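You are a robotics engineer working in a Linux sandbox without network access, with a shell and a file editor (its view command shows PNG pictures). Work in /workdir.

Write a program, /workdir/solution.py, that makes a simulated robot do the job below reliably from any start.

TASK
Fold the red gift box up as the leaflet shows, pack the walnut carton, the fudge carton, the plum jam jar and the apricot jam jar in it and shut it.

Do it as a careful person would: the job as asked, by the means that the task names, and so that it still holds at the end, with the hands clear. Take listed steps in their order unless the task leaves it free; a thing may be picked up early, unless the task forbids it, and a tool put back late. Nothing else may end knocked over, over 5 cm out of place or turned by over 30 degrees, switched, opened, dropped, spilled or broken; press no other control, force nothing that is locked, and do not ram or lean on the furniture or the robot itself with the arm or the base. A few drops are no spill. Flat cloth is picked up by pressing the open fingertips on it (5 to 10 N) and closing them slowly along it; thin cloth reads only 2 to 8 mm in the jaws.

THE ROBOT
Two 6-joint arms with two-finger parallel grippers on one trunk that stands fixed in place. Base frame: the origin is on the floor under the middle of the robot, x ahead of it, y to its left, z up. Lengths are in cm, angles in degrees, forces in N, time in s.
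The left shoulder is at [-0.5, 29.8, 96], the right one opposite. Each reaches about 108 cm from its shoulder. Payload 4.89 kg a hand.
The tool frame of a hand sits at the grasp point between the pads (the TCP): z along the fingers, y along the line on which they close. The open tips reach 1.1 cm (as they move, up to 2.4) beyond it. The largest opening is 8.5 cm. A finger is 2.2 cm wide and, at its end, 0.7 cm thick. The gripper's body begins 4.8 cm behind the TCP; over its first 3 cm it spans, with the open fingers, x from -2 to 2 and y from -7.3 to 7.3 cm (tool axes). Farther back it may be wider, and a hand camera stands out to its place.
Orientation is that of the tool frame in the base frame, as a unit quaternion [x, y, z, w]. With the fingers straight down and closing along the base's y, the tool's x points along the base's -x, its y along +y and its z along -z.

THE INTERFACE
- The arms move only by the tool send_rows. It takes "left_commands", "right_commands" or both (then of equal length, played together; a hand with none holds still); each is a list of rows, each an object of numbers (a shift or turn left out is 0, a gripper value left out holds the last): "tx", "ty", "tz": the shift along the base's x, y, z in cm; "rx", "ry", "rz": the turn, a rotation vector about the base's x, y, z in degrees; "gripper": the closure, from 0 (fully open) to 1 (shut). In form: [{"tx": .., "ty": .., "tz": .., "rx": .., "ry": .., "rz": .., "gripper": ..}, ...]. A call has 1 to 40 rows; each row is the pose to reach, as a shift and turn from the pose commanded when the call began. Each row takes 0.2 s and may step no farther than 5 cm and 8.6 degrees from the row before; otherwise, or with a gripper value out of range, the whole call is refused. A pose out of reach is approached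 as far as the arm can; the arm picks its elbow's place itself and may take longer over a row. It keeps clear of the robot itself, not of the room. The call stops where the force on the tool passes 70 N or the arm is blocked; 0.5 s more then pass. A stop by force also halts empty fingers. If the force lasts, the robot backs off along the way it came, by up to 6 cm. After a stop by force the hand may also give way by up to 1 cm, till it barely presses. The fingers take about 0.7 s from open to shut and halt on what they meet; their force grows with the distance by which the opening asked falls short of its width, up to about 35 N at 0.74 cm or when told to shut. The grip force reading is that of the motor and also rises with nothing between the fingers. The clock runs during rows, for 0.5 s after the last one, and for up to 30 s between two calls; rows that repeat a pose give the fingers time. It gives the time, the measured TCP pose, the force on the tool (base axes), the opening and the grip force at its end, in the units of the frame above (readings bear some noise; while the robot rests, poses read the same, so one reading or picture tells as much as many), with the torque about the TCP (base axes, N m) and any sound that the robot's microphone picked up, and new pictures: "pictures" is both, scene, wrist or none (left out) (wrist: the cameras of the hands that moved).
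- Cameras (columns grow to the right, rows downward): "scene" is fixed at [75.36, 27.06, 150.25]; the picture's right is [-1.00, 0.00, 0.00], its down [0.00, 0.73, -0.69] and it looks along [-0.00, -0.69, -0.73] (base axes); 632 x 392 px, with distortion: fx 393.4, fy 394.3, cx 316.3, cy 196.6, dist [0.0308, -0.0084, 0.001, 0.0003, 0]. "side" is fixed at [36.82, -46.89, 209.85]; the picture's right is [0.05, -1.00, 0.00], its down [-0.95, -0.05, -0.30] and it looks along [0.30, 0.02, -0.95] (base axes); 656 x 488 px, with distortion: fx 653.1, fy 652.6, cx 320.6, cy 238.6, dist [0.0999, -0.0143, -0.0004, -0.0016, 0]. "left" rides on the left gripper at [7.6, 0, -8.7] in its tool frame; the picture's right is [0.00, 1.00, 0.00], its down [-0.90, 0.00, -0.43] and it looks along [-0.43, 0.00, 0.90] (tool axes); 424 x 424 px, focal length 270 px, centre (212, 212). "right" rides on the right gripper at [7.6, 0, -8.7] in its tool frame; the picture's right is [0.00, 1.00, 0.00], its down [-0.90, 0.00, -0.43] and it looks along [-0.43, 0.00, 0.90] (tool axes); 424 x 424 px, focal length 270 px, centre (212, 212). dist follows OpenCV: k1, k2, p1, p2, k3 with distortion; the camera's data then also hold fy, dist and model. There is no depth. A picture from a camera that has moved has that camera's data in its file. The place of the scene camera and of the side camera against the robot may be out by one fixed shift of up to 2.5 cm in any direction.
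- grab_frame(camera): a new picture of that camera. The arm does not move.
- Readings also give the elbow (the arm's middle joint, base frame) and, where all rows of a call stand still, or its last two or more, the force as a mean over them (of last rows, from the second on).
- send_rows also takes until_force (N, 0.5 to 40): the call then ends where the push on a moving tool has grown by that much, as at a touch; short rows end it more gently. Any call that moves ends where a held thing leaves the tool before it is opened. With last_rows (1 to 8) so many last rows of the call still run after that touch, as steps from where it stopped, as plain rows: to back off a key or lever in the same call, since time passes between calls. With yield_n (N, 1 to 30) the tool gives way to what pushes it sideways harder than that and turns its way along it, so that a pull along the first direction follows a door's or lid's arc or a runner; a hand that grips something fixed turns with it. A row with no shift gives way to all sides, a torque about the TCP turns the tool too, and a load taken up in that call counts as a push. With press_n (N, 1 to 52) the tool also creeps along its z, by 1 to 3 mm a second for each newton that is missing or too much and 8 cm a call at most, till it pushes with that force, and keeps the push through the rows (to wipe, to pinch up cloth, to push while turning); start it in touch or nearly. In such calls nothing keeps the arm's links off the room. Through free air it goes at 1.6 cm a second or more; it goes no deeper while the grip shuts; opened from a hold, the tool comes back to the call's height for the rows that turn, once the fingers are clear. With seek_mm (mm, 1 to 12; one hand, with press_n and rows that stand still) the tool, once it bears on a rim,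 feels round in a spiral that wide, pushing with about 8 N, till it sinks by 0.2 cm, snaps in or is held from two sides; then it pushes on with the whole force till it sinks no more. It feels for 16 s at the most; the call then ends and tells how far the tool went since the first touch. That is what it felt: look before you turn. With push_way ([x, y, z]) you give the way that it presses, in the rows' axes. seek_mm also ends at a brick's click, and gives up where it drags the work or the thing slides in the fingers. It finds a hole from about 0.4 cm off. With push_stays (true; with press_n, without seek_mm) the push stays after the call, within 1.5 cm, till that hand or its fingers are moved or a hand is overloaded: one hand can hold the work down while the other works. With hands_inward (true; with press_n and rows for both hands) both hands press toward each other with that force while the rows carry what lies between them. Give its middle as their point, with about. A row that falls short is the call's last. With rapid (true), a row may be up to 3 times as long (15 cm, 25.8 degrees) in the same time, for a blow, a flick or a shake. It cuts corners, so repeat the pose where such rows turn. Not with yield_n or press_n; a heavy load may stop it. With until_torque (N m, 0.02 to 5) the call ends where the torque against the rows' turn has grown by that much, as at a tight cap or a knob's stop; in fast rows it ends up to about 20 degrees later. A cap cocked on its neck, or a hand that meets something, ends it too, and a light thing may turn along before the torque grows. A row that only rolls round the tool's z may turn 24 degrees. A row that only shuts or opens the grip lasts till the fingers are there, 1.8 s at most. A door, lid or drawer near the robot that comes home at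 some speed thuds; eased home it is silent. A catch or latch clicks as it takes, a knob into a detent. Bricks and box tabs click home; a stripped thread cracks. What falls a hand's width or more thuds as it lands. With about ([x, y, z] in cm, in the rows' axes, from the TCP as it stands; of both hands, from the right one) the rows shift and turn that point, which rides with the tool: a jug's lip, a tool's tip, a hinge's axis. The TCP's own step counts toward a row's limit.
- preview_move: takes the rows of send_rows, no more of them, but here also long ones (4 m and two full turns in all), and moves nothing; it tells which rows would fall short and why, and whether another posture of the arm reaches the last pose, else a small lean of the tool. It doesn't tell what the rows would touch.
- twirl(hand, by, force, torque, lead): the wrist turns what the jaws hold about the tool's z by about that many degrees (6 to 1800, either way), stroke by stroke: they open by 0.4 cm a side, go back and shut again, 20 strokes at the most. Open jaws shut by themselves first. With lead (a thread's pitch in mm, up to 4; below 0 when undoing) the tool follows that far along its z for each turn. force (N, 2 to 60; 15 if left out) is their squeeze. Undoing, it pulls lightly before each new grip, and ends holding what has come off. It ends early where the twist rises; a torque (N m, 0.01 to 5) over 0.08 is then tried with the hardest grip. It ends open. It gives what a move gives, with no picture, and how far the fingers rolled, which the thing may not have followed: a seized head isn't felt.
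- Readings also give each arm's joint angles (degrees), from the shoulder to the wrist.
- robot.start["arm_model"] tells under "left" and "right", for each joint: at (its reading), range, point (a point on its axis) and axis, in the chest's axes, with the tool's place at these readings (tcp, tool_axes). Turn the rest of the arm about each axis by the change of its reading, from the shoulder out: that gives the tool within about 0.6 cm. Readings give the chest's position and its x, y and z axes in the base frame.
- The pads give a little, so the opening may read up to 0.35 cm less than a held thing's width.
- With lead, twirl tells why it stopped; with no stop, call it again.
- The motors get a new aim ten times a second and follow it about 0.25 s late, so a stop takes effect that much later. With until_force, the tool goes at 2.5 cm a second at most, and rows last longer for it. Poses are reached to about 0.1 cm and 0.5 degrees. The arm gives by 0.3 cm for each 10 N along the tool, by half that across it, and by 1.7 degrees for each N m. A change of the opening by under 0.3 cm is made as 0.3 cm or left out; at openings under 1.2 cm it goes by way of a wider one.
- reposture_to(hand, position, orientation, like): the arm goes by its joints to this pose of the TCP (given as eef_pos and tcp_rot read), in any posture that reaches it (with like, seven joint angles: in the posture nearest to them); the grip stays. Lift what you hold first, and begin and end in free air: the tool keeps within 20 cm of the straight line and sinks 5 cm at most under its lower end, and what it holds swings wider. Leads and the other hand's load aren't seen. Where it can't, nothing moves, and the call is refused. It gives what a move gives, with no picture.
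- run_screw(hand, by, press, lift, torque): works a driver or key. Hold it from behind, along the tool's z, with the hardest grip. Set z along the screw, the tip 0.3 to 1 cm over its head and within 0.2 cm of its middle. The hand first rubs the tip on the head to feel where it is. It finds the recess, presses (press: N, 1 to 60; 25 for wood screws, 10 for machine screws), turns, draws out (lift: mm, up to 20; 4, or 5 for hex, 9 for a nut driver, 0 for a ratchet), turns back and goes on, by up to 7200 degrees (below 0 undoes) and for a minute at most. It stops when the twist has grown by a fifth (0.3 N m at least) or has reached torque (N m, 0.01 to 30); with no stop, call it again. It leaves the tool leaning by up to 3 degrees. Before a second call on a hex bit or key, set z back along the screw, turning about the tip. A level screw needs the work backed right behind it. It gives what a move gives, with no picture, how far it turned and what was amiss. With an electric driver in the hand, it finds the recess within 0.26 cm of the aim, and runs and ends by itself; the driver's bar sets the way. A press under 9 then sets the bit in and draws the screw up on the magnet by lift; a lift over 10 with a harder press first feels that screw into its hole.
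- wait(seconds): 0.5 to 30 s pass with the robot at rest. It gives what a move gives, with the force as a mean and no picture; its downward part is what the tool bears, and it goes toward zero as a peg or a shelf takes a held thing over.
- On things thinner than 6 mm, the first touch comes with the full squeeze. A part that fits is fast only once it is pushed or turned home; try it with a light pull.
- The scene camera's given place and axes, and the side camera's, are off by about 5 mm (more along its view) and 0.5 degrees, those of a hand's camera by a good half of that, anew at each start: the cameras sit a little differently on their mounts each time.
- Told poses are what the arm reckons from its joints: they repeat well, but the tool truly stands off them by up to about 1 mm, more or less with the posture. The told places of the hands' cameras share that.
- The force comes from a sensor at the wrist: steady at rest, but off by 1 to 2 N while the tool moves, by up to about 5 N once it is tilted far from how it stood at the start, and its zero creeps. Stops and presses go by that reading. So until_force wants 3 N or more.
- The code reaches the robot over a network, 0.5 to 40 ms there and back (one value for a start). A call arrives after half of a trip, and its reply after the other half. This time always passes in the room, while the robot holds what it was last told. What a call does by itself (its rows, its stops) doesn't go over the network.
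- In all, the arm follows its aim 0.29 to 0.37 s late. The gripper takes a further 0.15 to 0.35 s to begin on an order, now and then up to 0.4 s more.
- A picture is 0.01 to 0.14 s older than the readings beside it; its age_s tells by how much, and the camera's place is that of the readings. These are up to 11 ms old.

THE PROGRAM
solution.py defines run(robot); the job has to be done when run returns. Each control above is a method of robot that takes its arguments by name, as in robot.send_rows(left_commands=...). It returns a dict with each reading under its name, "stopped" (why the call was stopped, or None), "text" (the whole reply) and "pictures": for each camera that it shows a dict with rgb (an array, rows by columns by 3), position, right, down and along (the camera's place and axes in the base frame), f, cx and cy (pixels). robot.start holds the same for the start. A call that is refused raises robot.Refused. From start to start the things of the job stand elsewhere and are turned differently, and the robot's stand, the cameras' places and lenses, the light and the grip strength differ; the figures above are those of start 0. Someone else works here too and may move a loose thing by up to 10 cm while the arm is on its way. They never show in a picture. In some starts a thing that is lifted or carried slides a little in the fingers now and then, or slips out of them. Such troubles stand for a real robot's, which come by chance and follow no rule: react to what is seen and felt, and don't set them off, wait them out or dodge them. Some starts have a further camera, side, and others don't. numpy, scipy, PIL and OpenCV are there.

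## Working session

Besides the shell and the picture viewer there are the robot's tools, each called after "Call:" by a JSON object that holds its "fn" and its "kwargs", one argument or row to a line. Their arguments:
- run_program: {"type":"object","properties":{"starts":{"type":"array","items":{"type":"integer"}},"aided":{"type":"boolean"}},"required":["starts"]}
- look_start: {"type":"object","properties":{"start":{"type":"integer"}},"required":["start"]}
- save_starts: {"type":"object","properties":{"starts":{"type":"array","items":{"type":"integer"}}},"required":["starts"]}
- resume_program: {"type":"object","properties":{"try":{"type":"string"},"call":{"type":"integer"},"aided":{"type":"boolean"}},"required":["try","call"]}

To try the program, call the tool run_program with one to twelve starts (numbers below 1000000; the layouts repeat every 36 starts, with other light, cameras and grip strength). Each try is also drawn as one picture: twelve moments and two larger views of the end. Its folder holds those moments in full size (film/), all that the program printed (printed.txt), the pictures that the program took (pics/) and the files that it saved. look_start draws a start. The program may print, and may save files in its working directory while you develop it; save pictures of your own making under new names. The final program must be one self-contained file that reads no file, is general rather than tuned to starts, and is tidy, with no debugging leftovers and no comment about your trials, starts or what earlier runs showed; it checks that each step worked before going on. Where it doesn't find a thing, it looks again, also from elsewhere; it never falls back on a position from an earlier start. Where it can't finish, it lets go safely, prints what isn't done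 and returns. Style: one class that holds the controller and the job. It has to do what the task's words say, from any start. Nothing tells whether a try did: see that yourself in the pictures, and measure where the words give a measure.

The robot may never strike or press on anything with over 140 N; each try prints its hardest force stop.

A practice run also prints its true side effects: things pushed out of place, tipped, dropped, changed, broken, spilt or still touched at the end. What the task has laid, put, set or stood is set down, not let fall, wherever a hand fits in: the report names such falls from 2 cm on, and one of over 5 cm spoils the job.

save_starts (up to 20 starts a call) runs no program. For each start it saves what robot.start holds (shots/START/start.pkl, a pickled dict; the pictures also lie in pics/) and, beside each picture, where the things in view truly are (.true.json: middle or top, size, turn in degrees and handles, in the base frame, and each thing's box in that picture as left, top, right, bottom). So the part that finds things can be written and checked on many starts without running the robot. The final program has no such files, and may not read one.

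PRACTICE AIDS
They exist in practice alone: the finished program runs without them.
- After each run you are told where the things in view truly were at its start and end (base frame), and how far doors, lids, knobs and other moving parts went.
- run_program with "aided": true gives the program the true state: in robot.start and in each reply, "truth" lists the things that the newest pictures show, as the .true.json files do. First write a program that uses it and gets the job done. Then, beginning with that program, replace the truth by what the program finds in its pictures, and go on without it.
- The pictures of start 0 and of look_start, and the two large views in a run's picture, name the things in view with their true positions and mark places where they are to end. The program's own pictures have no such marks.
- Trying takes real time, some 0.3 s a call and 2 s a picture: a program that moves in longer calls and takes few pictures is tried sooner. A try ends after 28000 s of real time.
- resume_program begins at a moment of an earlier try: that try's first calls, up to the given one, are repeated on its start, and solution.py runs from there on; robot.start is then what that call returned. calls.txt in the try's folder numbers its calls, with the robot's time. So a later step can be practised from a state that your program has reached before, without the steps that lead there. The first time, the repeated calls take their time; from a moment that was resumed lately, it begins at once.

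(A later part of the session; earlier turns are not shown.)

Call:
{"fn": "run_program", "kwargs": {
  "starts": [3,19,27,52,44,85],
  "aided": true
}}

```text
start 3: the program ran to its end; ended at 15 s after 11 calls; force stops 0; side effects: none; picture: runs/035_start3/film.png
truly, at the start (base frame, cm): red gift box middle [80.0, -30.9, 74.1], turned -91.0 degrees; walnut carton middle [101.9, -11.8, 75.1], turned -87.0 degrees; red gift box inside top [80.4, -30.9, 74.3], turned -91.0 degrees; fudge carton middle [91.0, -53.1, 75.1], turned -90.0 degrees; plum jam jar middle [70.9, -0.2, 76.0], turned -69.0 degrees; apricot jam jar middle [73.4, -59.3, 76.0], turned -103.0 degrees; jar lid middle [72.5, 12.0, 75.3], turned 0.0 degrees; airlock cap middle [83.5, 8.5, 74.8], turned 0.0 degrees; red gift box left inner wall middle [80.2, -10.5, 74.1], turned to 0.0 degrees (shut 90.0, open 0.0); airlock float middle [83.5, 15.5, 75.7], turned 0.0 degrees; red gift box right front ear middle [70.6, -43.0, 74.1], turned to -0.0 degrees (shut 90.0, open 0.0); red gift box left front ear middle [70.8, -18.5, 74.1], turned to -0.0 degrees (shut 90.0, open 0.0); red gift box left wall top middle [80.1, -14.1, 74.1], turned to 0.0 degrees (shut 90.0, open 0.0); sauerkraut jar middle [77.5, 27.0, 80.2], turned -90.0 degrees; red gift box front wall middle [70.6, -30.8, 74.1], turned to 0.0 degrees (shut 90.0, open 0.0); red gift box left outer wall middle [80.1, -17.7, 74.1], turned to 0.0 degrees (shut 90.0, open 0.0)
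truly, at the end (base frame, cm): red gift box middle [80.0, -30.9, 74.1], turned -91.0 degrees; walnut carton middle [101.9, -11.8, 75.1], turned -87.0 degrees; red gift box inside top [80.4, -30.9, 74.3], turned -91.0 degrees; fudge carton middle [91.0, -53.1, 75.1], turned -90.0 degrees; plum jam jar middle [70.9, -0.2, 76.0], turned -69.0 degrees; apricot jam jar middle [73.4, -59.3, 76.0], turned -103.0 degrees; red gift box front wall middle [70.6, -30.8, 74.1], turned to 0.0 degrees (shut 90.0, open 0.0); red gift box back wall middle [89.5, -31.0, 74.1], turned to -0.0 degrees (shut 90.0, open 0.0); red gift box right outer wall middle [79.9, -44.0, 74.1], turned to 0.0 degrees (shut 90.0, open 0.0); red gift box left outer wall middle [80.1, -17.7, 74.1], turned to 0.0 degrees (shut 90.0, open 0.0); red gift box right front ear middle [70.6, -43.0, 74.1], turned to -0.0 degrees (shut 90.0, open 0.0); red gift box right back ear middle [89.2, -43.2, 74.1], turned to 0.0 degrees (shut 90.0, open 0.0); red gift box right wall top middle [79.8, -47.7, 74.1], turned to 0.0 degrees (shut 90.0, open 0.0); red gift box left front ear middle [70.8, -18.5, 74.1], turned to -0.0 degrees (shut 90.0, open 0.0); red gift box left back ear middle [89.4, -18.7, 74.1], turned to 0.0 degrees (shut 90.0, open 0.0); sauerkraut jar middle [77.5, 27.0, 80.2], turned -90.0 degrees
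truly, parts that move: red gift box left inner wall turns from 90 (shut) to 0 (open) degrees: 0 at the start, 0 to 0 on the way, 0 at the end; red gift box right front ear turns from 90 (shut) to 0 (open) degrees: -0 at the start, -0 to -0 on the way, -0 at the end; red gift box left front ear turns from 90 (shut) to 0 (open) degrees: -0 at the start, -0 to -0 on the way, -0 at the end; red gift box left wall top turns from 90 (shut) to 0 (open) degrees: 0 at the start, 0 to 0 on the way, 0 at the end; red gift box front wall turns from 90 (shut) to 0 (open) degrees: 0 at the start, 0 to 0 on the way, 0 at the end; red gift box left outer wall turns from 90 (shut) to 0 (open) degrees: 0 at the start, 0 to 0 on the way, 0 at the end; red gift box right outer wall turns from 90 (shut) to 0 (open) degrees: 0 at the start, 0 to 0 on the way, 0 at the end; red gift box right wall top turns from 90 (shut) to 0 (open) degrees: 0 at the start, 0 to 0 on the way, 0 at the end
#2 t=4.5 r: p=[ 73.6  -50.46 107.29] err=[ 0.02  0.02 -0.01] F=[0.1 0.7 0.6] gap=8.53  
#4 t=7.2 r: p=[ 71.23 -33.71 108.68] err=[-0.03 -0.02  0.01] F=[-0.1  0.6  0.2] gap=8.53  
#6 t=9.6 r: p=[ 74.63 -16.58 106.44] err=[0.01 0.03 0.  ] F=[-0.6 -0.2  0.9] gap=8.53  
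#8 t=12.5 r: p=[ 79.17 -31.13 107.01] err=[-0.06  0.01  0.01] F=[0.  0.8 0.8] gap=8.53  
#10 t=15.2 r: p=[ 79.6  -31.99 103.31] err=[0.03 0.01 0.03] F=[-0.7 -0.1  0.7] gap=8.53

start 19: the program ran to its end; ended at 17 s after 11 calls; force stops 0; side effects: none; picture: runs/035_start19/film.png
truly, at the start (base frame, cm): red gift box middle [72.6, -30.6, 74.1], turned -108.0 degrees; walnut carton middle [103.0, -18.1, 75.1], turned -109.0 degrees; red gift box inside top [73.0, -30.7, 74.3], turned -108.0 degrees; fudge carton middle [91.6, -55.6, 75.1], turned -88.0 degrees; plum jam jar middle [70.0, 0.6, 76.0], turned -116.0 degrees; apricot jam jar middle [80.8, -60.4, 76.0], turned -129.0 degrees; red gift box left front ear middle [67.5, -16.1, 74.1], turned to -0.0 degrees (shut 90.0, open 0.0); jar lid middle [72.5, 12.0, 75.3], turned 0.0 degrees; red gift box left inner wall middle [78.9, -11.2, 74.1], turned to 0.0 degrees (shut 90.0, open 0.0); red gift box left wall top middle [77.8, -14.6, 74.1], turned to 0.0 degrees (shut 90.0, open 0.0); red gift box right front ear middle [60.0, -39.4, 74.1], turned to -0.0 degrees (shut 90.0, open 0.0); red gift box left outer wall middle [76.6, -18.1, 74.1], turned to 0.0 degrees (shut 90.0, open 0.0); red gift box front wall middle [63.6, -27.7, 74.1], turned to 0.0 degrees (shut 90.0, open 0.0); red gift box right inner wall middle [66.3, -50.0, 74.1], turned to 0.0 degrees (shut 90.0, open 0.0); red gift box right wall top middle [67.4, -46.6, 74.1], turned to 0.0 degrees (shut 90.0, open 0.0); airlock cap middle [83.5, 8.5, 74.8], turned 0.0 degrees
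truly, at the end (base frame, cm): red gift box middle [72.6, -30.6, 74.1], turned -108.0 degrees; walnut carton middle [103.0, -18.1, 75.1], turned -109.0 degrees; red gift box inside top [73.0, -30.7, 74.3], turned -108.0 degrees; fudge carton middle [91.6, -55.6, 75.1], turned -88.0 degrees; plum jam jar middle [70.0, 0.6, 76.0], turned -116.0 degrees; apricot jam jar middle [80.8, -60.4, 76.0], turned -129.0 degrees; red gift box back wall middle [81.6, -33.5, 74.1], turned to -0.0 degrees (shut 90.0, open 0.0); red gift box lid middle [90.4, -36.4, 74.1], turned to -0.0 degrees (shut 90.0, open 0.0); red gift box left back ear middle [85.2, -21.8, 74.1], turned to 0.0 degrees (shut 90.0, open 0.0); red gift box right back ear middle [77.7, -45.1, 74.1], turned to 0.0 degrees (shut 90.0, open 0.0); red gift box left outer wall middle [76.6, -18.1, 74.1], turned to 0.0 degrees (shut 90.0, open 0.0); red gift box right outer wall middle [68.6, -43.1, 74.1], turned to 0.0 degrees (shut 90.0, open 0.0); red gift box left lid wing middle [93.9, -25.8, 74.1], turned to 0.0 degrees (shut 90.0, open 0.0); red gift box front wall middle [63.6, -27.7, 74.1], turned to 0.0 degrees (shut 90.0, open 0.0); red gift box right lid wing middle [87.1, -47.0, 74.1], turned to 0.0 degrees (shut 90.0, open 0.0); sauerkraut jar middle [77.5, 27.0, 80.2], turned -90.0 degrees
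truly, parts that move: red gift box left front ear turns from 90 (shut) to 0 (open) degrees: -0 at the start, -0 to -0 on the way, -0 at the end; red gift box left inner wall turns from 90 (shut) to 0 (open) degrees: 0 at the start, 0 to 0 on the way, 0 at the end; red gift box left wall top turns from 90 (shut) to 0 (open) degrees: 0 at the start, 0 to 0 on the way, 0 at the end; red gift box right front ear turns from 90 (shut) to 0 (open) degrees: -0 at the start, -0 to -0 on the way, -0 at the end; red gift box left outer wall turns from 90 (shut) to 0 (open) degrees: 0 at the start, 0 to 0 on the way, 0 at the end; red gift box front wall turns from 90 (shut) to 0 (open) degrees: 0 at the start, 0 to 0 on the way, 0 at the end; red gift box right inner wall turns from 90 (shut) to 0 (open) degrees: 0 at the start, 0 to 0 on the way, 0 at the end; red gift box right wall top turns from 90 (shut) to 0 (open) degrees: 0 at the start, 0 to 0 on the way, 0 at the end
#2 t=5.4 r: p=[ 73.49 -50.51 107.4 ] err=[-0.09 -0.03  0.1 ] F=[ 0.7  0.  -0.3] gap=8.52  
#4 t=9.0 r: p=[ 71.3  -33.69 108.61] err=[ 0.04 -0.   -0.06] F=[ 0.3 -0.7  1. ] gap=8.52  
#6 t=11.5 r: p=[ 74.63 -16.6  106.45] err=[0.01 0.01 0.01] F=[-0.7 -0.6  1.3] gap=8.52  
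#8 t=14.4 r: p=[ 79.2  -31.13 106.97] err=[-0.03  0.01 -0.03] F=[ 0.2  0.3 -0.2] gap=8.52  
#10 t=17.1 r: p=[ 79.58 -32.02 103.21] err=[ 0.01 -0.02 -0.07] F=[-0.1  0.   0.3] gap=8.52

start 27: the program ran to its end; ended at 17 s after 11 calls; force stops 0; side effects: none; picture: runs/035_start27/film.png
truly, at the start (base frame, cm): red gift box middle [73.6, -31.2, 74.1], turned -70.0 degrees; walnut carton middle [91.4, -7.9, 75.1], turned -100.0 degrees; red gift box inside top [74.0, -31.1, 74.3], turned -70.0 degrees; fudge carton middle [88.5, -59.0, 75.1], turned -111.0 degrees; plum jam jar middle [76.5, -1.2, 76.0], turned -120.0 degrees; apricot jam jar middle [76.9, -65.4, 76.0], turned -119.0 degrees; stoneware weight middle [70.5, 41.0, 75.4], turned 0.0 degrees; red gift box right front ear middle [69.1, -45.9, 74.1], turned to -0.0 degrees (shut 90.0, open 0.0); airlock body middle [81.5, 41.0, 77.7], turned 0.0 degrees; red gift box front wall middle [64.8, -34.4, 74.1], turned to 0.0 degrees (shut 90.0, open 0.0); airlock holder middle [81.5, 41.0, 75.0], turned 0.0 degrees; red gift box right wall top middle [79.4, -47.0, 74.1], turned to 0.0 degrees (shut 90.0, open 0.0); red gift box right inner wall middle [80.6, -50.3, 74.1], turned to 0.0 degrees (shut 90.0, open 0.0); red gift box right outer wall middle [78.1, -43.6, 74.1], turned to 0.0 degrees (shut 90.0, open 0.0); sauerkraut jar middle [77.5, 27.0, 80.2], turned -90.0 degrees; red gift box left front ear middle [60.7, -22.8, 74.1], turned to -0.0 degrees (shut 90.0, open 0.0)
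truly, at the end (base frame, cm): red gift box middle [73.6, -31.2, 74.1], turned -70.0 degrees; walnut carton middle [91.4, -7.9, 75.1], turned -100.0 degrees; red gift box inside top [74.0, -31.1, 74.3], turned -70.0 degrees; fudge carton middle [88.5, -59.0, 75.1], turned -111.0 degrees; plum jam jar middle [76.5, -1.2, 76.0], turned -120.0 degrees; apricot jam jar middle [76.9, -65.4, 76.0], turned -119.0 degrees; red gift box back wall middle [82.6, -28.0, 74.1], turned to -0.0 degrees (shut 90.0, open 0.0); red gift box right back ear middle [86.6, -39.5, 74.1], turned to 0.0 degrees (shut 90.0, open 0.0); red gift box right outer wall middle [78.1, -43.6, 74.1], turned to 0.0 degrees (shut 90.0, open 0.0); red gift box lid middle [91.3, -24.8, 74.1], turned to -0.0 degrees (shut 90.0, open 0.0); red gift box front wall middle [64.8, -34.4, 74.1], turned to 0.0 degrees (shut 90.0, open 0.0); red gift box right wall top middle [79.4, -47.0, 74.1], turned to 0.0 degrees (shut 90.0, open 0.0); red gift box left back ear middle [78.2, -16.5, 74.1], turned to 0.0 degrees (shut 90.0, open 0.0); red gift box right lid wing middle [95.1, -35.3, 74.1], turned to 0.0 degrees (shut 90.0, open 0.0); red gift box left outer wall middle [69.2, -18.8, 74.1], turned to 0.0 degrees (shut 90.0, open 0.0); sauerkraut jar middle [77.5, 27.0, 80.2], turned -90.0 degrees
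truly, parts that move: red gift box right front ear turns from 90 (shut) to 0 (open) degrees: -0 at the start, -0 to -0 on the way, -0 at the end; red gift box front wall turns from 90 (shut) to 0 (open) degrees: 0 at the start, 0 to 0 on the way, 0 at the end; red gift box right wall top turns from 90 (shut) to 0 (open) degrees: 0 at the start, 0 to 0 on the way, 0 at the end; red gift box right inner wall turns from 90 (shut) to 0 (open) degrees: 0 at the start, 0 to 0 on the way, 0 at the end; red gift box right outer wall turns from 90 (shut) to 0 (open) degrees: 0 at the start, 0 to 0 on the way, 0 at the end; red gift box left front ear turns from 90 (shut) to 0 (open) degrees: -0 at the start, -0 to -0 on the way, -0 at the end; red gift box right back ear turns from 90 (shut) to 0 (open) degrees: 0 at the start, 0 to 0 on the way, 0 at the end; red gift box back wall turns from 90 (shut) to 0 (open) degrees: -0 at the start, -0 to -0 on the way, -0 at the end
#2 t=5.4 r: p=[ 73.61 -50.53 107.26] err=[ 0.03 -0.05 -0.04] F=[ 0.3 -0.4  0.3] gap=8.51  
#4 t=8.1 r: p=[ 71.2  -33.74 108.7 ] err=[-0.06 -0.05  0.03] F=[-0.3 -0.6 -1.1] gap=8.51  
#6 t=10.8 r: p=[ 74.6  -16.64 106.45] err=[-0.02 -0.03  0.01] F=[ 0.  -1.   0.5] gap=8.51  
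#8 t=14.7 r: p=[ 79.2  -31.08 107.01] err=[-0.03  0.06  0.01] F=[ 0.7  0.1 -1.1] gap=8.51  
#10 t=17.4 r: p=[ 79.55 -31.97 103.3 ] err=[-0.02  0.03  0.02] F=[ 0.  -0.3  0.3] gap=8.51

start 52: the program ran to its end; ended at 15 s after 11 calls; force stops 0; side effects: none; picture: runs/035_start52/film.png
truly, at the start (base frame, cm): red gift box middle [76.3, -33.9, 74.1], turned -88.0 degrees; walnut carton middle [93.4, -8.6, 75.1], turned -94.0 degrees; red gift box inside top [76.7, -33.9, 74.3], turned -88.0 degrees; fudge carton middle [89.9, -54.8, 75.1], turned -100.0 degrees; plum jam jar middle [70.6, -0.3, 76.0], turned -78.0 degrees; apricot jam jar middle [85.2, -61.9, 76.0], turned -90.0 degrees; jar lid middle [72.5, 12.0, 75.3], turned 0.0 degrees; red gift box right front ear middle [67.4, -46.5, 74.1], turned to -0.0 degrees (shut 90.0, open 0.0); red gift box left inner wall middle [75.5, -13.5, 74.1], turned to 0.0 degrees (shut 90.0, open 0.0); airlock cap middle [83.5, 8.5, 74.8], turned 0.0 degrees; airlock float middle [83.5, 15.5, 75.7], turned 0.0 degrees; red gift box right inner wall middle [77.1, -54.2, 74.1], turned to 0.0 degrees (shut 90.0, open 0.0); red gift box right wall top middle [76.9, -50.7, 74.1], turned to 0.0 degrees (shut 90.0, open 0.0); red gift box left wall top middle [75.7, -17.1, 74.1], turned to 0.0 degrees (shut 90.0, open 0.0); red gift box right outer wall middle [76.8, -47.0, 74.1], turned to 0.0 degrees (shut 90.0, open 0.0); sauerkraut jar middle [77.5, 27.0, 80.2], turned -90.0 degrees
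truly, at the end (base frame, cm): red gift box middle [76.3, -33.9, 74.1], turned -88.0 degrees; walnut carton middle [93.4, -8.6, 75.1], turned -94.0 degrees; red gift box inside top [76.7, -33.9, 74.3], turned -88.0 degrees; fudge carton middle [89.9, -54.8, 75.1], turned -100.0 degrees; plum jam jar middle [70.6, -0.3, 76.0], turned -78.0 degrees; apricot jam jar middle [85.2, -61.9, 76.0], turned -90.0 degrees; red gift box back wall middle [85.8, -33.5, 74.1], turned to -0.0 degrees (shut 90.0, open 0.0); red gift box left outer wall middle [75.8, -20.7, 74.1], turned to 0.0 degrees (shut 90.0, open 0.0); red gift box left back ear middle [85.2, -21.3, 74.1], turned to 0.0 degrees (shut 90.0, open 0.0); red gift box front wall middle [66.9, -34.2, 74.1], turned to 0.0 degrees (shut 90.0, open 0.0); red gift box right back ear middle [86.1, -45.8, 74.1], turned to 0.0 degrees (shut 90.0, open 0.0); red gift box right outer wall middle [76.8, -47.0, 74.1], turned to 0.0 degrees (shut 90.0, open 0.0); red gift box left wall top middle [75.7, -17.1, 74.1], turned to 0.0 degrees (shut 90.0, open 0.0); red gift box lid middle [95.0, -33.2, 74.1], turned to -0.0 degrees (shut 90.0, open 0.0); red gift box left front ear middle [66.5, -22.0, 74.1], turned to -0.0 degrees (shut 90.0, open 0.0); sauerkraut jar middle [77.5, 27.0, 80.2], turned -90.0 degrees
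truly, parts that move: red gift box right front ear turns from 90 (shut) to 0 (open) degrees: -0 at the start, -0 to -0 on the way, -0 at the end; red gift box left inner wall turns from 90 (shut) to 0 (open) degrees: 0 at the start, 0 to 0 on the way, 0 at the end; red gift box right inner wall turns from 90 (shut) to 0 (open) degrees: 0 at the start, 0 to 0 on the way, 0 at the end; red gift box right wall top turns from 90 (shut) to 0 (open) degrees: 0 at the start, 0 to 0 on the way, 0 at the end; red gift box left wall top turns from 90 (shut) to 0 (open) degrees: 0 at the start, 0 to 0 on the way, 0 at the end; red gift box right outer wall turns from 90 (shut) to 0 (open) degrees: 0 at the start, 0 to 0 on the way, 0 at the end; red gift box front wall turns from 90 (shut) to 0 (open) degrees: 0 at the start, 0 to 0 on the way, 0 at the end; red gift box right back ear turns from 90 (shut) to 0 (open) degrees: 0 at the start, 0 to 0 on the way, 0 at the end
#2 t=4.2 r: p=[ 73.59 -50.42 107.29] err=[ 0.01  0.06 -0.01] F=[-0.2  0.3  0. ] gap=8.5  
#4 t=6.9 r: p=[ 71.26 -33.68 108.73] err=[0.   0.01 0.06] F=[-0.6  0.3 -0.4] gap=8.5  
#6 t=9.4 r: p=[ 74.67 -16.63 106.37] err=[ 0.05 -0.02 -0.07] F=[-0.7  0.4 -0.3] gap=8.5  
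#8 t=12.3 r: p=[ 79.21 -31.15 106.99] err=[-0.02 -0.01 -0.01] F=[-0.2  0.   0.1] gap=8.5  
#10 t=15.0 r: p=[ 79.55 -32.   103.28] err=[-0.02  0.    0.  ] F=[ 0.  -0.1  0.5] gap=8.5

start 44: the program ran to its end; ended at 15 s after 11 calls; force stops 0; side effects: none; picture: runs/035_start44/film.png
truly, at the start (base frame, cm): red gift box middle [73.9, -27.1, 74.1], turned -86.0 degrees; walnut carton middle [95.7, -5.0, 75.1], turned -100.0 degrees; red gift box inside top [74.3, -27.1, 74.3], turned -86.0 degrees; fudge carton middle [90.4, -54.8, 75.1], turned -83.0 degrees; plum jam jar middle [87.0, 1.2, 76.0], turned -74.0 degrees; apricot jam jar middle [84.7, -65.2, 76.0], turned -66.0 degrees; red gift box right front ear middle [65.4, -39.9, 74.1], turned to -0.0 degrees (shut 90.0, open 0.0); red gift box front wall middle [64.5, -27.7, 74.1], turned to 0.0 degrees (shut 90.0, open 0.0); red gift box right wall top middle [75.0, -43.8, 74.1], turned to 0.0 degrees (shut 90.0, open 0.0); red gift box right outer wall middle [74.8, -40.2, 74.1], turned to 0.0 degrees (shut 90.0, open 0.0); red gift box right inner wall middle [75.2, -47.4, 74.1], turned to 0.0 degrees (shut 90.0, open 0.0); jar lid middle [72.5, 12.0, 75.3], turned 0.0 degrees; red gift box left inner wall middle [72.6, -6.8, 74.1], turned to 0.0 degrees (shut 90.0, open 0.0); red gift box left front ear middle [63.8, -15.5, 74.1], turned to -0.0 degrees (shut 90.0, open 0.0); red gift box left wall top middle [72.8, -10.3, 74.1], turned to 0.0 degrees (shut 90.0, open 0.0); red gift box right back ear middle [84.0, -38.7, 74.1], turned to 0.0 degrees (shut 90.0, open 0.0)
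truly, at the end (base frame, cm): red gift box middle [73.9, -27.1, 74.1], turned -86.0 degrees; walnut carton middle [95.7, -5.0, 75.1], turned -100.0 degrees; red gift box inside top [74.3, -27.1, 74.3], turned -86.0 degrees; fudge carton middle [90.4, -54.8, 75.1], turned -83.0 degrees; plum jam jar middle [87.0, 1.2, 76.0], turned -74.0 degrees; apricot jam jar middle [84.7, -65.2, 76.0], turned -66.0 degrees; red gift box back wall middle [83.4, -26.5, 74.1], turned to -0.0 degrees (shut 90.0, open 0.0); red gift box right back ear middle [84.0, -38.7, 74.1], turned to 0.0 degrees (shut 90.0, open 0.0); red gift box right outer wall middle [74.8, -40.2, 74.1], turned to 0.0 degrees (shut 90.0, open 0.0); red gift box right wall top middle [75.0, -43.8, 74.1], turned to 0.0 degrees (shut 90.0, open 0.0); red gift box lid middle [92.6, -25.9, 74.1], turned to -0.0 degrees (shut 90.0, open 0.0); red gift box right lid wing middle [93.4, -37.0, 74.1], turned to 0.0 degrees (shut 90.0, open 0.0); red gift box front wall middle [64.5, -27.7, 74.1], turned to 0.0 degrees (shut 90.0, open 0.0); red gift box right inner wall middle [75.2, -47.4, 74.1], turned to 0.0 degrees (shut 90.0, open 0.0); red gift box right front ear middle [65.4, -39.9, 74.1], turned to -0.0 degrees (shut 90.0, open 0.0); sauerkraut jar middle [77.5, 27.0, 80.2], turned -90.0 degrees
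truly, parts that move: red gift box right front ear turns from 90 (shut) to 0 (open) degrees: -0 at the start, -0 to -0 on the way, -0 at the end; red gift box front wall turns from 90 (shut) to 0 (open) degrees: 0 at the start, 0 to 0 on the way, 0 at the end; red gift box right wall top turns from 90 (shut) to 0 (open) degrees: 0 at the start, 0 to 0 on the way, 0 at the end; red gift box right outer wall turns from 90 (shut) to 0 (open) degrees: 0 at the start, 0 to 0 on the way, 0 at the end; red gift box right inner wall turns from 90 (shut) to 0 (open) degrees: 0 at the start, 0 to 0 on the way, 0 at the end; red gift box left inner wall turns from 90 (shut) to 0 (open) degrees: 0 at the start, 0 to 0 on the way, 0 at the end; red gift box left front ear turns from 90 (shut) to 0 (open) degrees: -0 at the start, -0 to -0 on the way, -0 at the end; red gift box left wall top turns from 90 (shut) to 0 (open) degrees: 0 at the start, 0 to 0 on the way, 0 at the end
#2 t=4.1 r: p=[ 73.57 -50.49 107.3 ] err=[-0.01 -0.01 -0.  ] F=[ 0.2 -0.2 -0.1] gap=8.52  
#4 t=6.7 r: p=[ 71.22 -33.66 108.73] err=[-0.04  0.03  0.06] F=[ 0.4 -0.1 -0.4] gap=8.52  
#6 t=9.1 r: p=[ 74.66 -16.61 106.49] err=[0.04 0.   0.05] F=[-0.2  0.5 -0.2] gap=8.52  
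#8 t=11.9 r: p=[ 79.23 -31.08 107.03] err=[0.   0.06 0.03] F=[-0.3  0.2  0.3] gap=8.52  
#10 t=14.6 r: p=[ 79.59 -32.03 103.3 ] err=[ 0.02 -0.03  0.02] F=[ 0.2 -0.1  0. ] gap=8.52

start 85: the program ran to its end; ended at 16 s after 11 calls; force stops 0; side effects: none; picture: runs/035_start85/film.png
truly, at the start (base frame, cm): red gift box middle [77.2, -33.4, 74.1], turned -81.0 degrees; walnut carton middle [87.8, -9.3, 75.1], turned -62.0 degrees; red gift box inside top [77.6, -33.3, 74.3], turned -81.0 degrees; fudge carton middle [91.8, -51.3, 75.1], turned -84.0 degrees; plum jam jar middle [84.2, 0.7, 76.0], turned -67.0 degrees; apricot jam jar middle [65.9, -61.3, 76.0], turned -62.0 degrees; red gift box right front ear middle [69.8, -46.9, 74.1], turned to -0.0 degrees (shut 90.0, open 0.0); jar lid middle [72.5, 12.0, 75.3], turned 0.0 degrees; red gift box left inner wall middle [74.1, -13.2, 74.1], turned to 0.0 degrees (shut 90.0, open 0.0); red gift box left front ear middle [66.1, -22.7, 74.1], turned to -0.0 degrees (shut 90.0, open 0.0); red gift box front wall middle [67.9, -34.8, 74.1], turned to 0.0 degrees (shut 90.0, open 0.0); red gift box right inner wall middle [80.3, -53.5, 74.1], turned to 0.0 degrees (shut 90.0, open 0.0); red gift box left wall top middle [74.7, -16.8, 74.1], turned to 0.0 degrees (shut 90.0, open 0.0); red gift box right wall top middle [79.7, -50.0, 74.1], turned to 0.0 degrees (shut 90.0, open 0.0); red gift box right outer wall middle [79.2, -46.4, 74.1], turned to 0.0 degrees (shut 90.0, open 0.0); red gift box left outer wall middle [75.2, -20.4, 74.1], turned to 0.0 degrees (shut 90.0, open 0.0)
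truly, at the end (base frame, cm): red gift box middle [77.2, -33.4, 74.1], turned -81.0 degrees; walnut carton middle [87.8, -9.3, 75.1], turned -62.0 degrees; red gift box inside top [77.6, -33.3, 74.3], turned -81.0 degrees; fudge carton middle [91.8, -51.3, 75.1], turned -84.0 degrees; plum jam jar middle [84.2, 0.7, 76.0], turned -67.0 degrees; apricot jam jar middle [65.9, -61.3, 76.0], turned -62.0 degrees; red gift box back wall middle [86.6, -31.9, 74.1], turned to -0.0 degrees (shut 90.0, open 0.0); red gift box front wall middle [67.9, -34.8, 74.1], turned to 0.0 degrees (shut 90.0, open 0.0); red gift box left outer wall middle [75.2, -20.4, 74.1], turned to 0.0 degrees (shut 90.0, open 0.0); red gift box left back ear middle [84.6, -19.9, 74.1], turned to 0.0 degrees (shut 90.0, open 0.0); red gift box right outer wall middle [79.2, -46.4, 74.1], turned to 0.0 degrees (shut 90.0, open 0.0); red gift box right back ear middle [88.3, -44.1, 74.1], turned to 0.0 degrees (shut 90.0, open 0.0); red gift box left wall top middle [74.7, -16.8, 74.1], turned to 0.0 degrees (shut 90.0, open 0.0); red gift box lid middle [95.7, -30.5, 74.1], turned to -0.0 degrees (shut 90.0, open 0.0); red gift box left front ear middle [66.1, -22.7, 74.1], turned to -0.0 degrees (shut 90.0, open 0.0); sauerkraut jar middle [77.5, 27.0, 80.2], turned -90.0 degrees
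truly, parts that move: red gift box right front ear turns from 90 (shut) to 0 (open) degrees: -0 at the start, -0 to -0 on the way, -0 at the end; red gift box left inner wall turns from 90 (shut) to 0 (open) degrees: 0 at the start, 0 to 0 on the way, 0 at the end; red gift box left front ear turns from 90 (shut) to 0 (open) degrees: -0 at the start, -0 to -0 on the way, -0 at the end; red gift box front wall turns from 90 (shut) to 0 (open) degrees: 0 at the start, 0 to 0 on the way, 0 at the end; red gift box right inner wall turns from 90 (shut) to 0 (open) degrees: 0 at the start, 0 to 0 on the way, 0 at the end; red gift box left wall top turns from 90 (shut) to 0 (open) degrees: 0 at the start, 0 to 0 on the way, 0 at the end; red gift box right wall top turns from 90 (shut) to 0 (open) degrees: 0 at the start, 0 to 0 on the way, 0 at the end; red gift box right outer wall turns from 90 (shut) to 0 (open) degrees: 0 at the start, 0 to 0 on the way, 0 at the end
#2 t=4.7 r: p=[ 73.58 -50.4  107.3 ] err=[-0.    0.08 -0.  ] F=[-0.7 -0.3 -0.5] gap=8.53  
#4 t=7.4 r: p=[ 71.26 -33.68 108.7 ] err=[0.   0.01 0.03] F=[ 0.4  0.5 -0.8] gap=8.53  
#6 t=10.0 r: p=[ 74.6  -16.63 106.43] err=[-0.02 -0.02 -0.01] F=[ 0.  -0.2  0.3] gap=8.53  
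#8 t=12.9 r: p=[ 79.21 -31.08 107.01] err=[-0.02  0.06  0.01] F=[ 0.4  0.2 -0.5] gap=8.53  
#10 t=15.6 r: p=[ 79.59 -32.   103.21] err=[ 0.02  0.   -0.07] F=[-0.3  0.7  0.3] gap=8.53
```

```bash
cd /workdir && ls && cat dev/lib.py
```

```text
__pycache__
dev
dev_aided_backup
pics
runs
shots
solution.py
start0
tools
view
import math, time, json, pickle, re
import numpy as np
import cv2
from scipy.spatial.transform import Rotation as Rot
np.set_printoptions(suppress=True, precision=2, linewidth=200)
DOWN = np.diag([-1.0, 1.0, -1.0])
def rx(a): return Rot.from_euler('x', a, degrees=True).as_matrix()
def ry(a): return Rot.from_euler('y', a, degrees=True).as_matrix()
def rz(a): return Rot.from_euler('z', a, degrees=True).as_matrix()
def V(*a): return np.array(a, float)
def unit(v): v=np.array(v,float); return v/np.linalg.norm(v)
def frame(z, y):
    z=unit(z); y=np.array(y,float); y=unit(y-z*(y@z)); return np.column_stack([np.cross(y,z),y,z])

class Spy:
    def __init__(s,r): s._r=r; s.start=r.start; s.Refused=r.Refused
    def __getattr__(s,n):
        def f(**k):
            o=getattr(s._r,n)(**k)
            ex=[l for l in o['text'].split('\n') if l.strip() and not re.match(r'(stops so far|time|left_|right_|chest|left joints|right joints|stopped|left hand out|right hand out)',l)]
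            if ex and n!='grab_frame' or any(re.search('click|sound|thud|hear',l) for l in ex): print('  TEXT',n,o.get('time'),[l[:160] for l in ex][:3])
            return o
        return f
class Dev:
    def __init__(s, robot):
        s.r = Spy(robot); s.last = robot.start; s.p = {}; s.R = {}; s.g = {}; s.n=0; s.T={}
        for h in ('left', 'right'):
            s.sync(h); s.g[h] = None
        s.note(robot.start)
    def note(s, o):
        for t in o.get('truth', []) or []:
            if isinstance(t, dict): s.T[t['name']] = t
    def sync(s, h):
        s.p[h] = np.array(s.last[h + '_eef_pos'], float)
        s.R[h] = Rot.from_quat(s.last[h + '_tcp_rot']).as_matrix()
    def pos(s,h): return np.array(s.last[h + '_eef_pos'], float)
    def rot(s,h): return Rot.from_quat(s.last[h + '_tcp_rot']).as_matrix()
    def F(s,h): return np.array(s.last[h + '_contact_force'], float)
    def expand(s, ways, step, turn):
        """ways: {hand: [(p,R,g),...]} of equal length"""
        out = {h: [] for h in ways}
        cur = {h: (s.p[h], s.R[h]) for h in ways}
        N = len(next(iter(ways.values())))
        for k in range(N):
            n = 1; seg = {}
            for h in ways:
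                w = ways[h][k]
                p = cur[h][0] if w[0] is None else np.array(w[0], float)
                R = cur[h][1] if w[1] is None else w[1]
                g = w[2] if len(w) > 2 else None
                rv = Rot.from_matrix(R @ cur[h][1].T).as_rotvec()
                n = max(n, math.ceil(np.linalg.norm(p - cur[h][0]) / step - 1e-6), math.ceil(np.degrees(np.linalg.norm(rv)) / turn - 1e-6))
                seg[h] = (p, R, g, rv)
            for h in ways:
                p, R, g, rv = seg[h]
                for i in range(1, n + 1):
                    out[h].append((cur[h][0] + (p - cur[h][0]) * i / n, Rot.from_rotvec(rv * i / n).as_matrix() @ cur[h][1], g))
                cur[h] = (p, R)
        return out
    def rows(s,h,poses):
        rows=[]
        for p, R, g in poses:
            d = p - s.p[h]; rv = Rot.from_matrix(R @ s.R[h].T).as_rotvec(degrees=True)
            row = dict(tx=float(d[0]), ty=float(d[1]), tz=float(d[2]), rx=float(rv[0]), ry=float(rv[1]), rz=float(rv[2]))
            if g is not None: row['gripper'] = float(g)
            rows.append(row)
        return rows
    def go(s, ways, step=4.0, turn=8.0, pictures=None, quiet=False, **kw):
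        ex = s.expand(ways, step, turn)
        N = len(next(iter(ex.values())))
        a=0
        while a<N:
            args = dict(kw)
            for h in ex: args[h + '_commands'] = s.rows(h, ex[h][a:a+36])
            o = s.r.send_rows(**args); s.last = o; s.n+=1; s.note(o)
            for h in ex:
                p, R, g = ex[h][min(a + 35, N - 1)]
                s.p[h], s.R[h] = p, R
            if o['stopped'] or any(k in kw for k in ('press_n','yield_n')):
                for h in ex: s.sync(h)
            if o['stopped'] and 'left the tool' in o['stopped']:
                k=int(re.search(r'row (\d+)',o['stopped']).group(1)); print('  (',o['stopped'][:200],')'); a+=k-1 if k>1 else (0 if getattr(s,'lastk',None)!=s.n-1 else 1); s.lastk=s.n; continue
            a+=36
            if not quiet or o['stopped']:
                print(f"#{s.n} t={o['time']:.1f}", *[f"{h[0]}: p={s.pos(h)} err={s.pos(h)-s.p[h]} F={s.F(h)} gap={o[h+'_finger_gap']}" for h in ex], ('STOP:'+o['stopped'][:75]) if o['stopped'] else '', s.extra(o))
            if o['stopped']: break
        return o
    def extra(s,o):
        return ' | '.join(l for l in o['text'].split('\n') if not l.startswith(('time','left_','right_','chest','left joints','right joints','stopped')))[:300]
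    def mv(s, h, p=None, R=None, g=None, **kw): return s.go({h: [(p, R, g)]}, **kw)
    def path(s, h, pts, **kw): return s.go({h: pts}, **kw)
    def grip(s,h,g,**kw): return s.go({h:[(None,None,g)]},**kw)
    def shot(s, cam):
        o = s.r.grab_frame(camera=cam); s.n+=1; s.note(o); return o
    def angles(s):
        return {n[13:]: t['now'] for n, t in s.T.items() if 'now' in t}
    def look(s, *cams, tag=''):
        seen={}
        for c in cams or ('side',):
            o=s.shot(c)
            for t in o.get('truth',[]): seen[t['name']]=t
        b=seen.get('red gift box')
        ab=lambda n:''.join(w[0] for w in n[13:].split()) if n[13:] not in('lid',) else 'lid'
        print('  LOOK',tag,(b['centre'],b['yaw']+90,b['tilt']) if b else None, ' '.join(f"{ab(n)}={t['now']:.0f}" for n,t in sorted(seen.items()) if 'now' in t and n.startswith('red') and abs(t['now'])>=0.5))
    def box(s):
        b=s.T['red gift box']; a=b['yaw']+90
        if 'red gift box left inner wall' in s.T and 0: pass
        s.c=V(b['centre'][0],b['centre'][1],74.0); s.A=rz(a); s.yaw=a
    def B(s,u,v,w): return s.c+s.A@V(u,v,w)
    def aim(s,h,cam,target,**kw):
        al=unit(np.array(target,float)-cam); right=unit(np.cross(V(0,0,1),al)); down=np.cross(al,right)
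        C=np.column_stack([V(0,1,0),V(-0.902,0,-0.431),V(-0.431,0,0.902)])
        R=np.column_stack([right,down,al])@C.T
        return s.mv(h,np.array(cam,float)-R@V(7.6,0,-8.7),R,quiet=True,**kw)
    def snap(s,cam,name):
        o=s.shot(cam); im=o['pictures'][cam]['rgb'][:,:,::-1]
        if cam in('left','right') and o['pictures'][cam]['down'][2]>0.2: im=im[::-1,::-1]
        s.k=getattr(s,'k',0)+1; cv2.imwrite(f's{s.k:02d}_{name}.png',im)
        seen={t['name']:t for t in o.get('truth',[])}; b=seen.get('red gift box')
        ab=lambda n:''.join(w[0] for w in n[13:].split()) if n[13:] not in('lid',) else 'lid'
        print('  SNAP',s.k,name,(b['centre'],b['yaw']+90,b['tilt']) if b else None, ' '.join(f"{ab(n)}={t['now']:.0f}" for n,t in sorted(seen.items()) if 'now' in t and n.startswith('red') and abs(t['now'])>=0.5))
def ext(gap): return math.sqrt(5.7**2-(gap/2-0.55)**2)-3.25
def clo(gap): return float(np.interp(gap,[0,2.08,4.28,6.4,8.52],[1,.75,.5,.25,0]))
```

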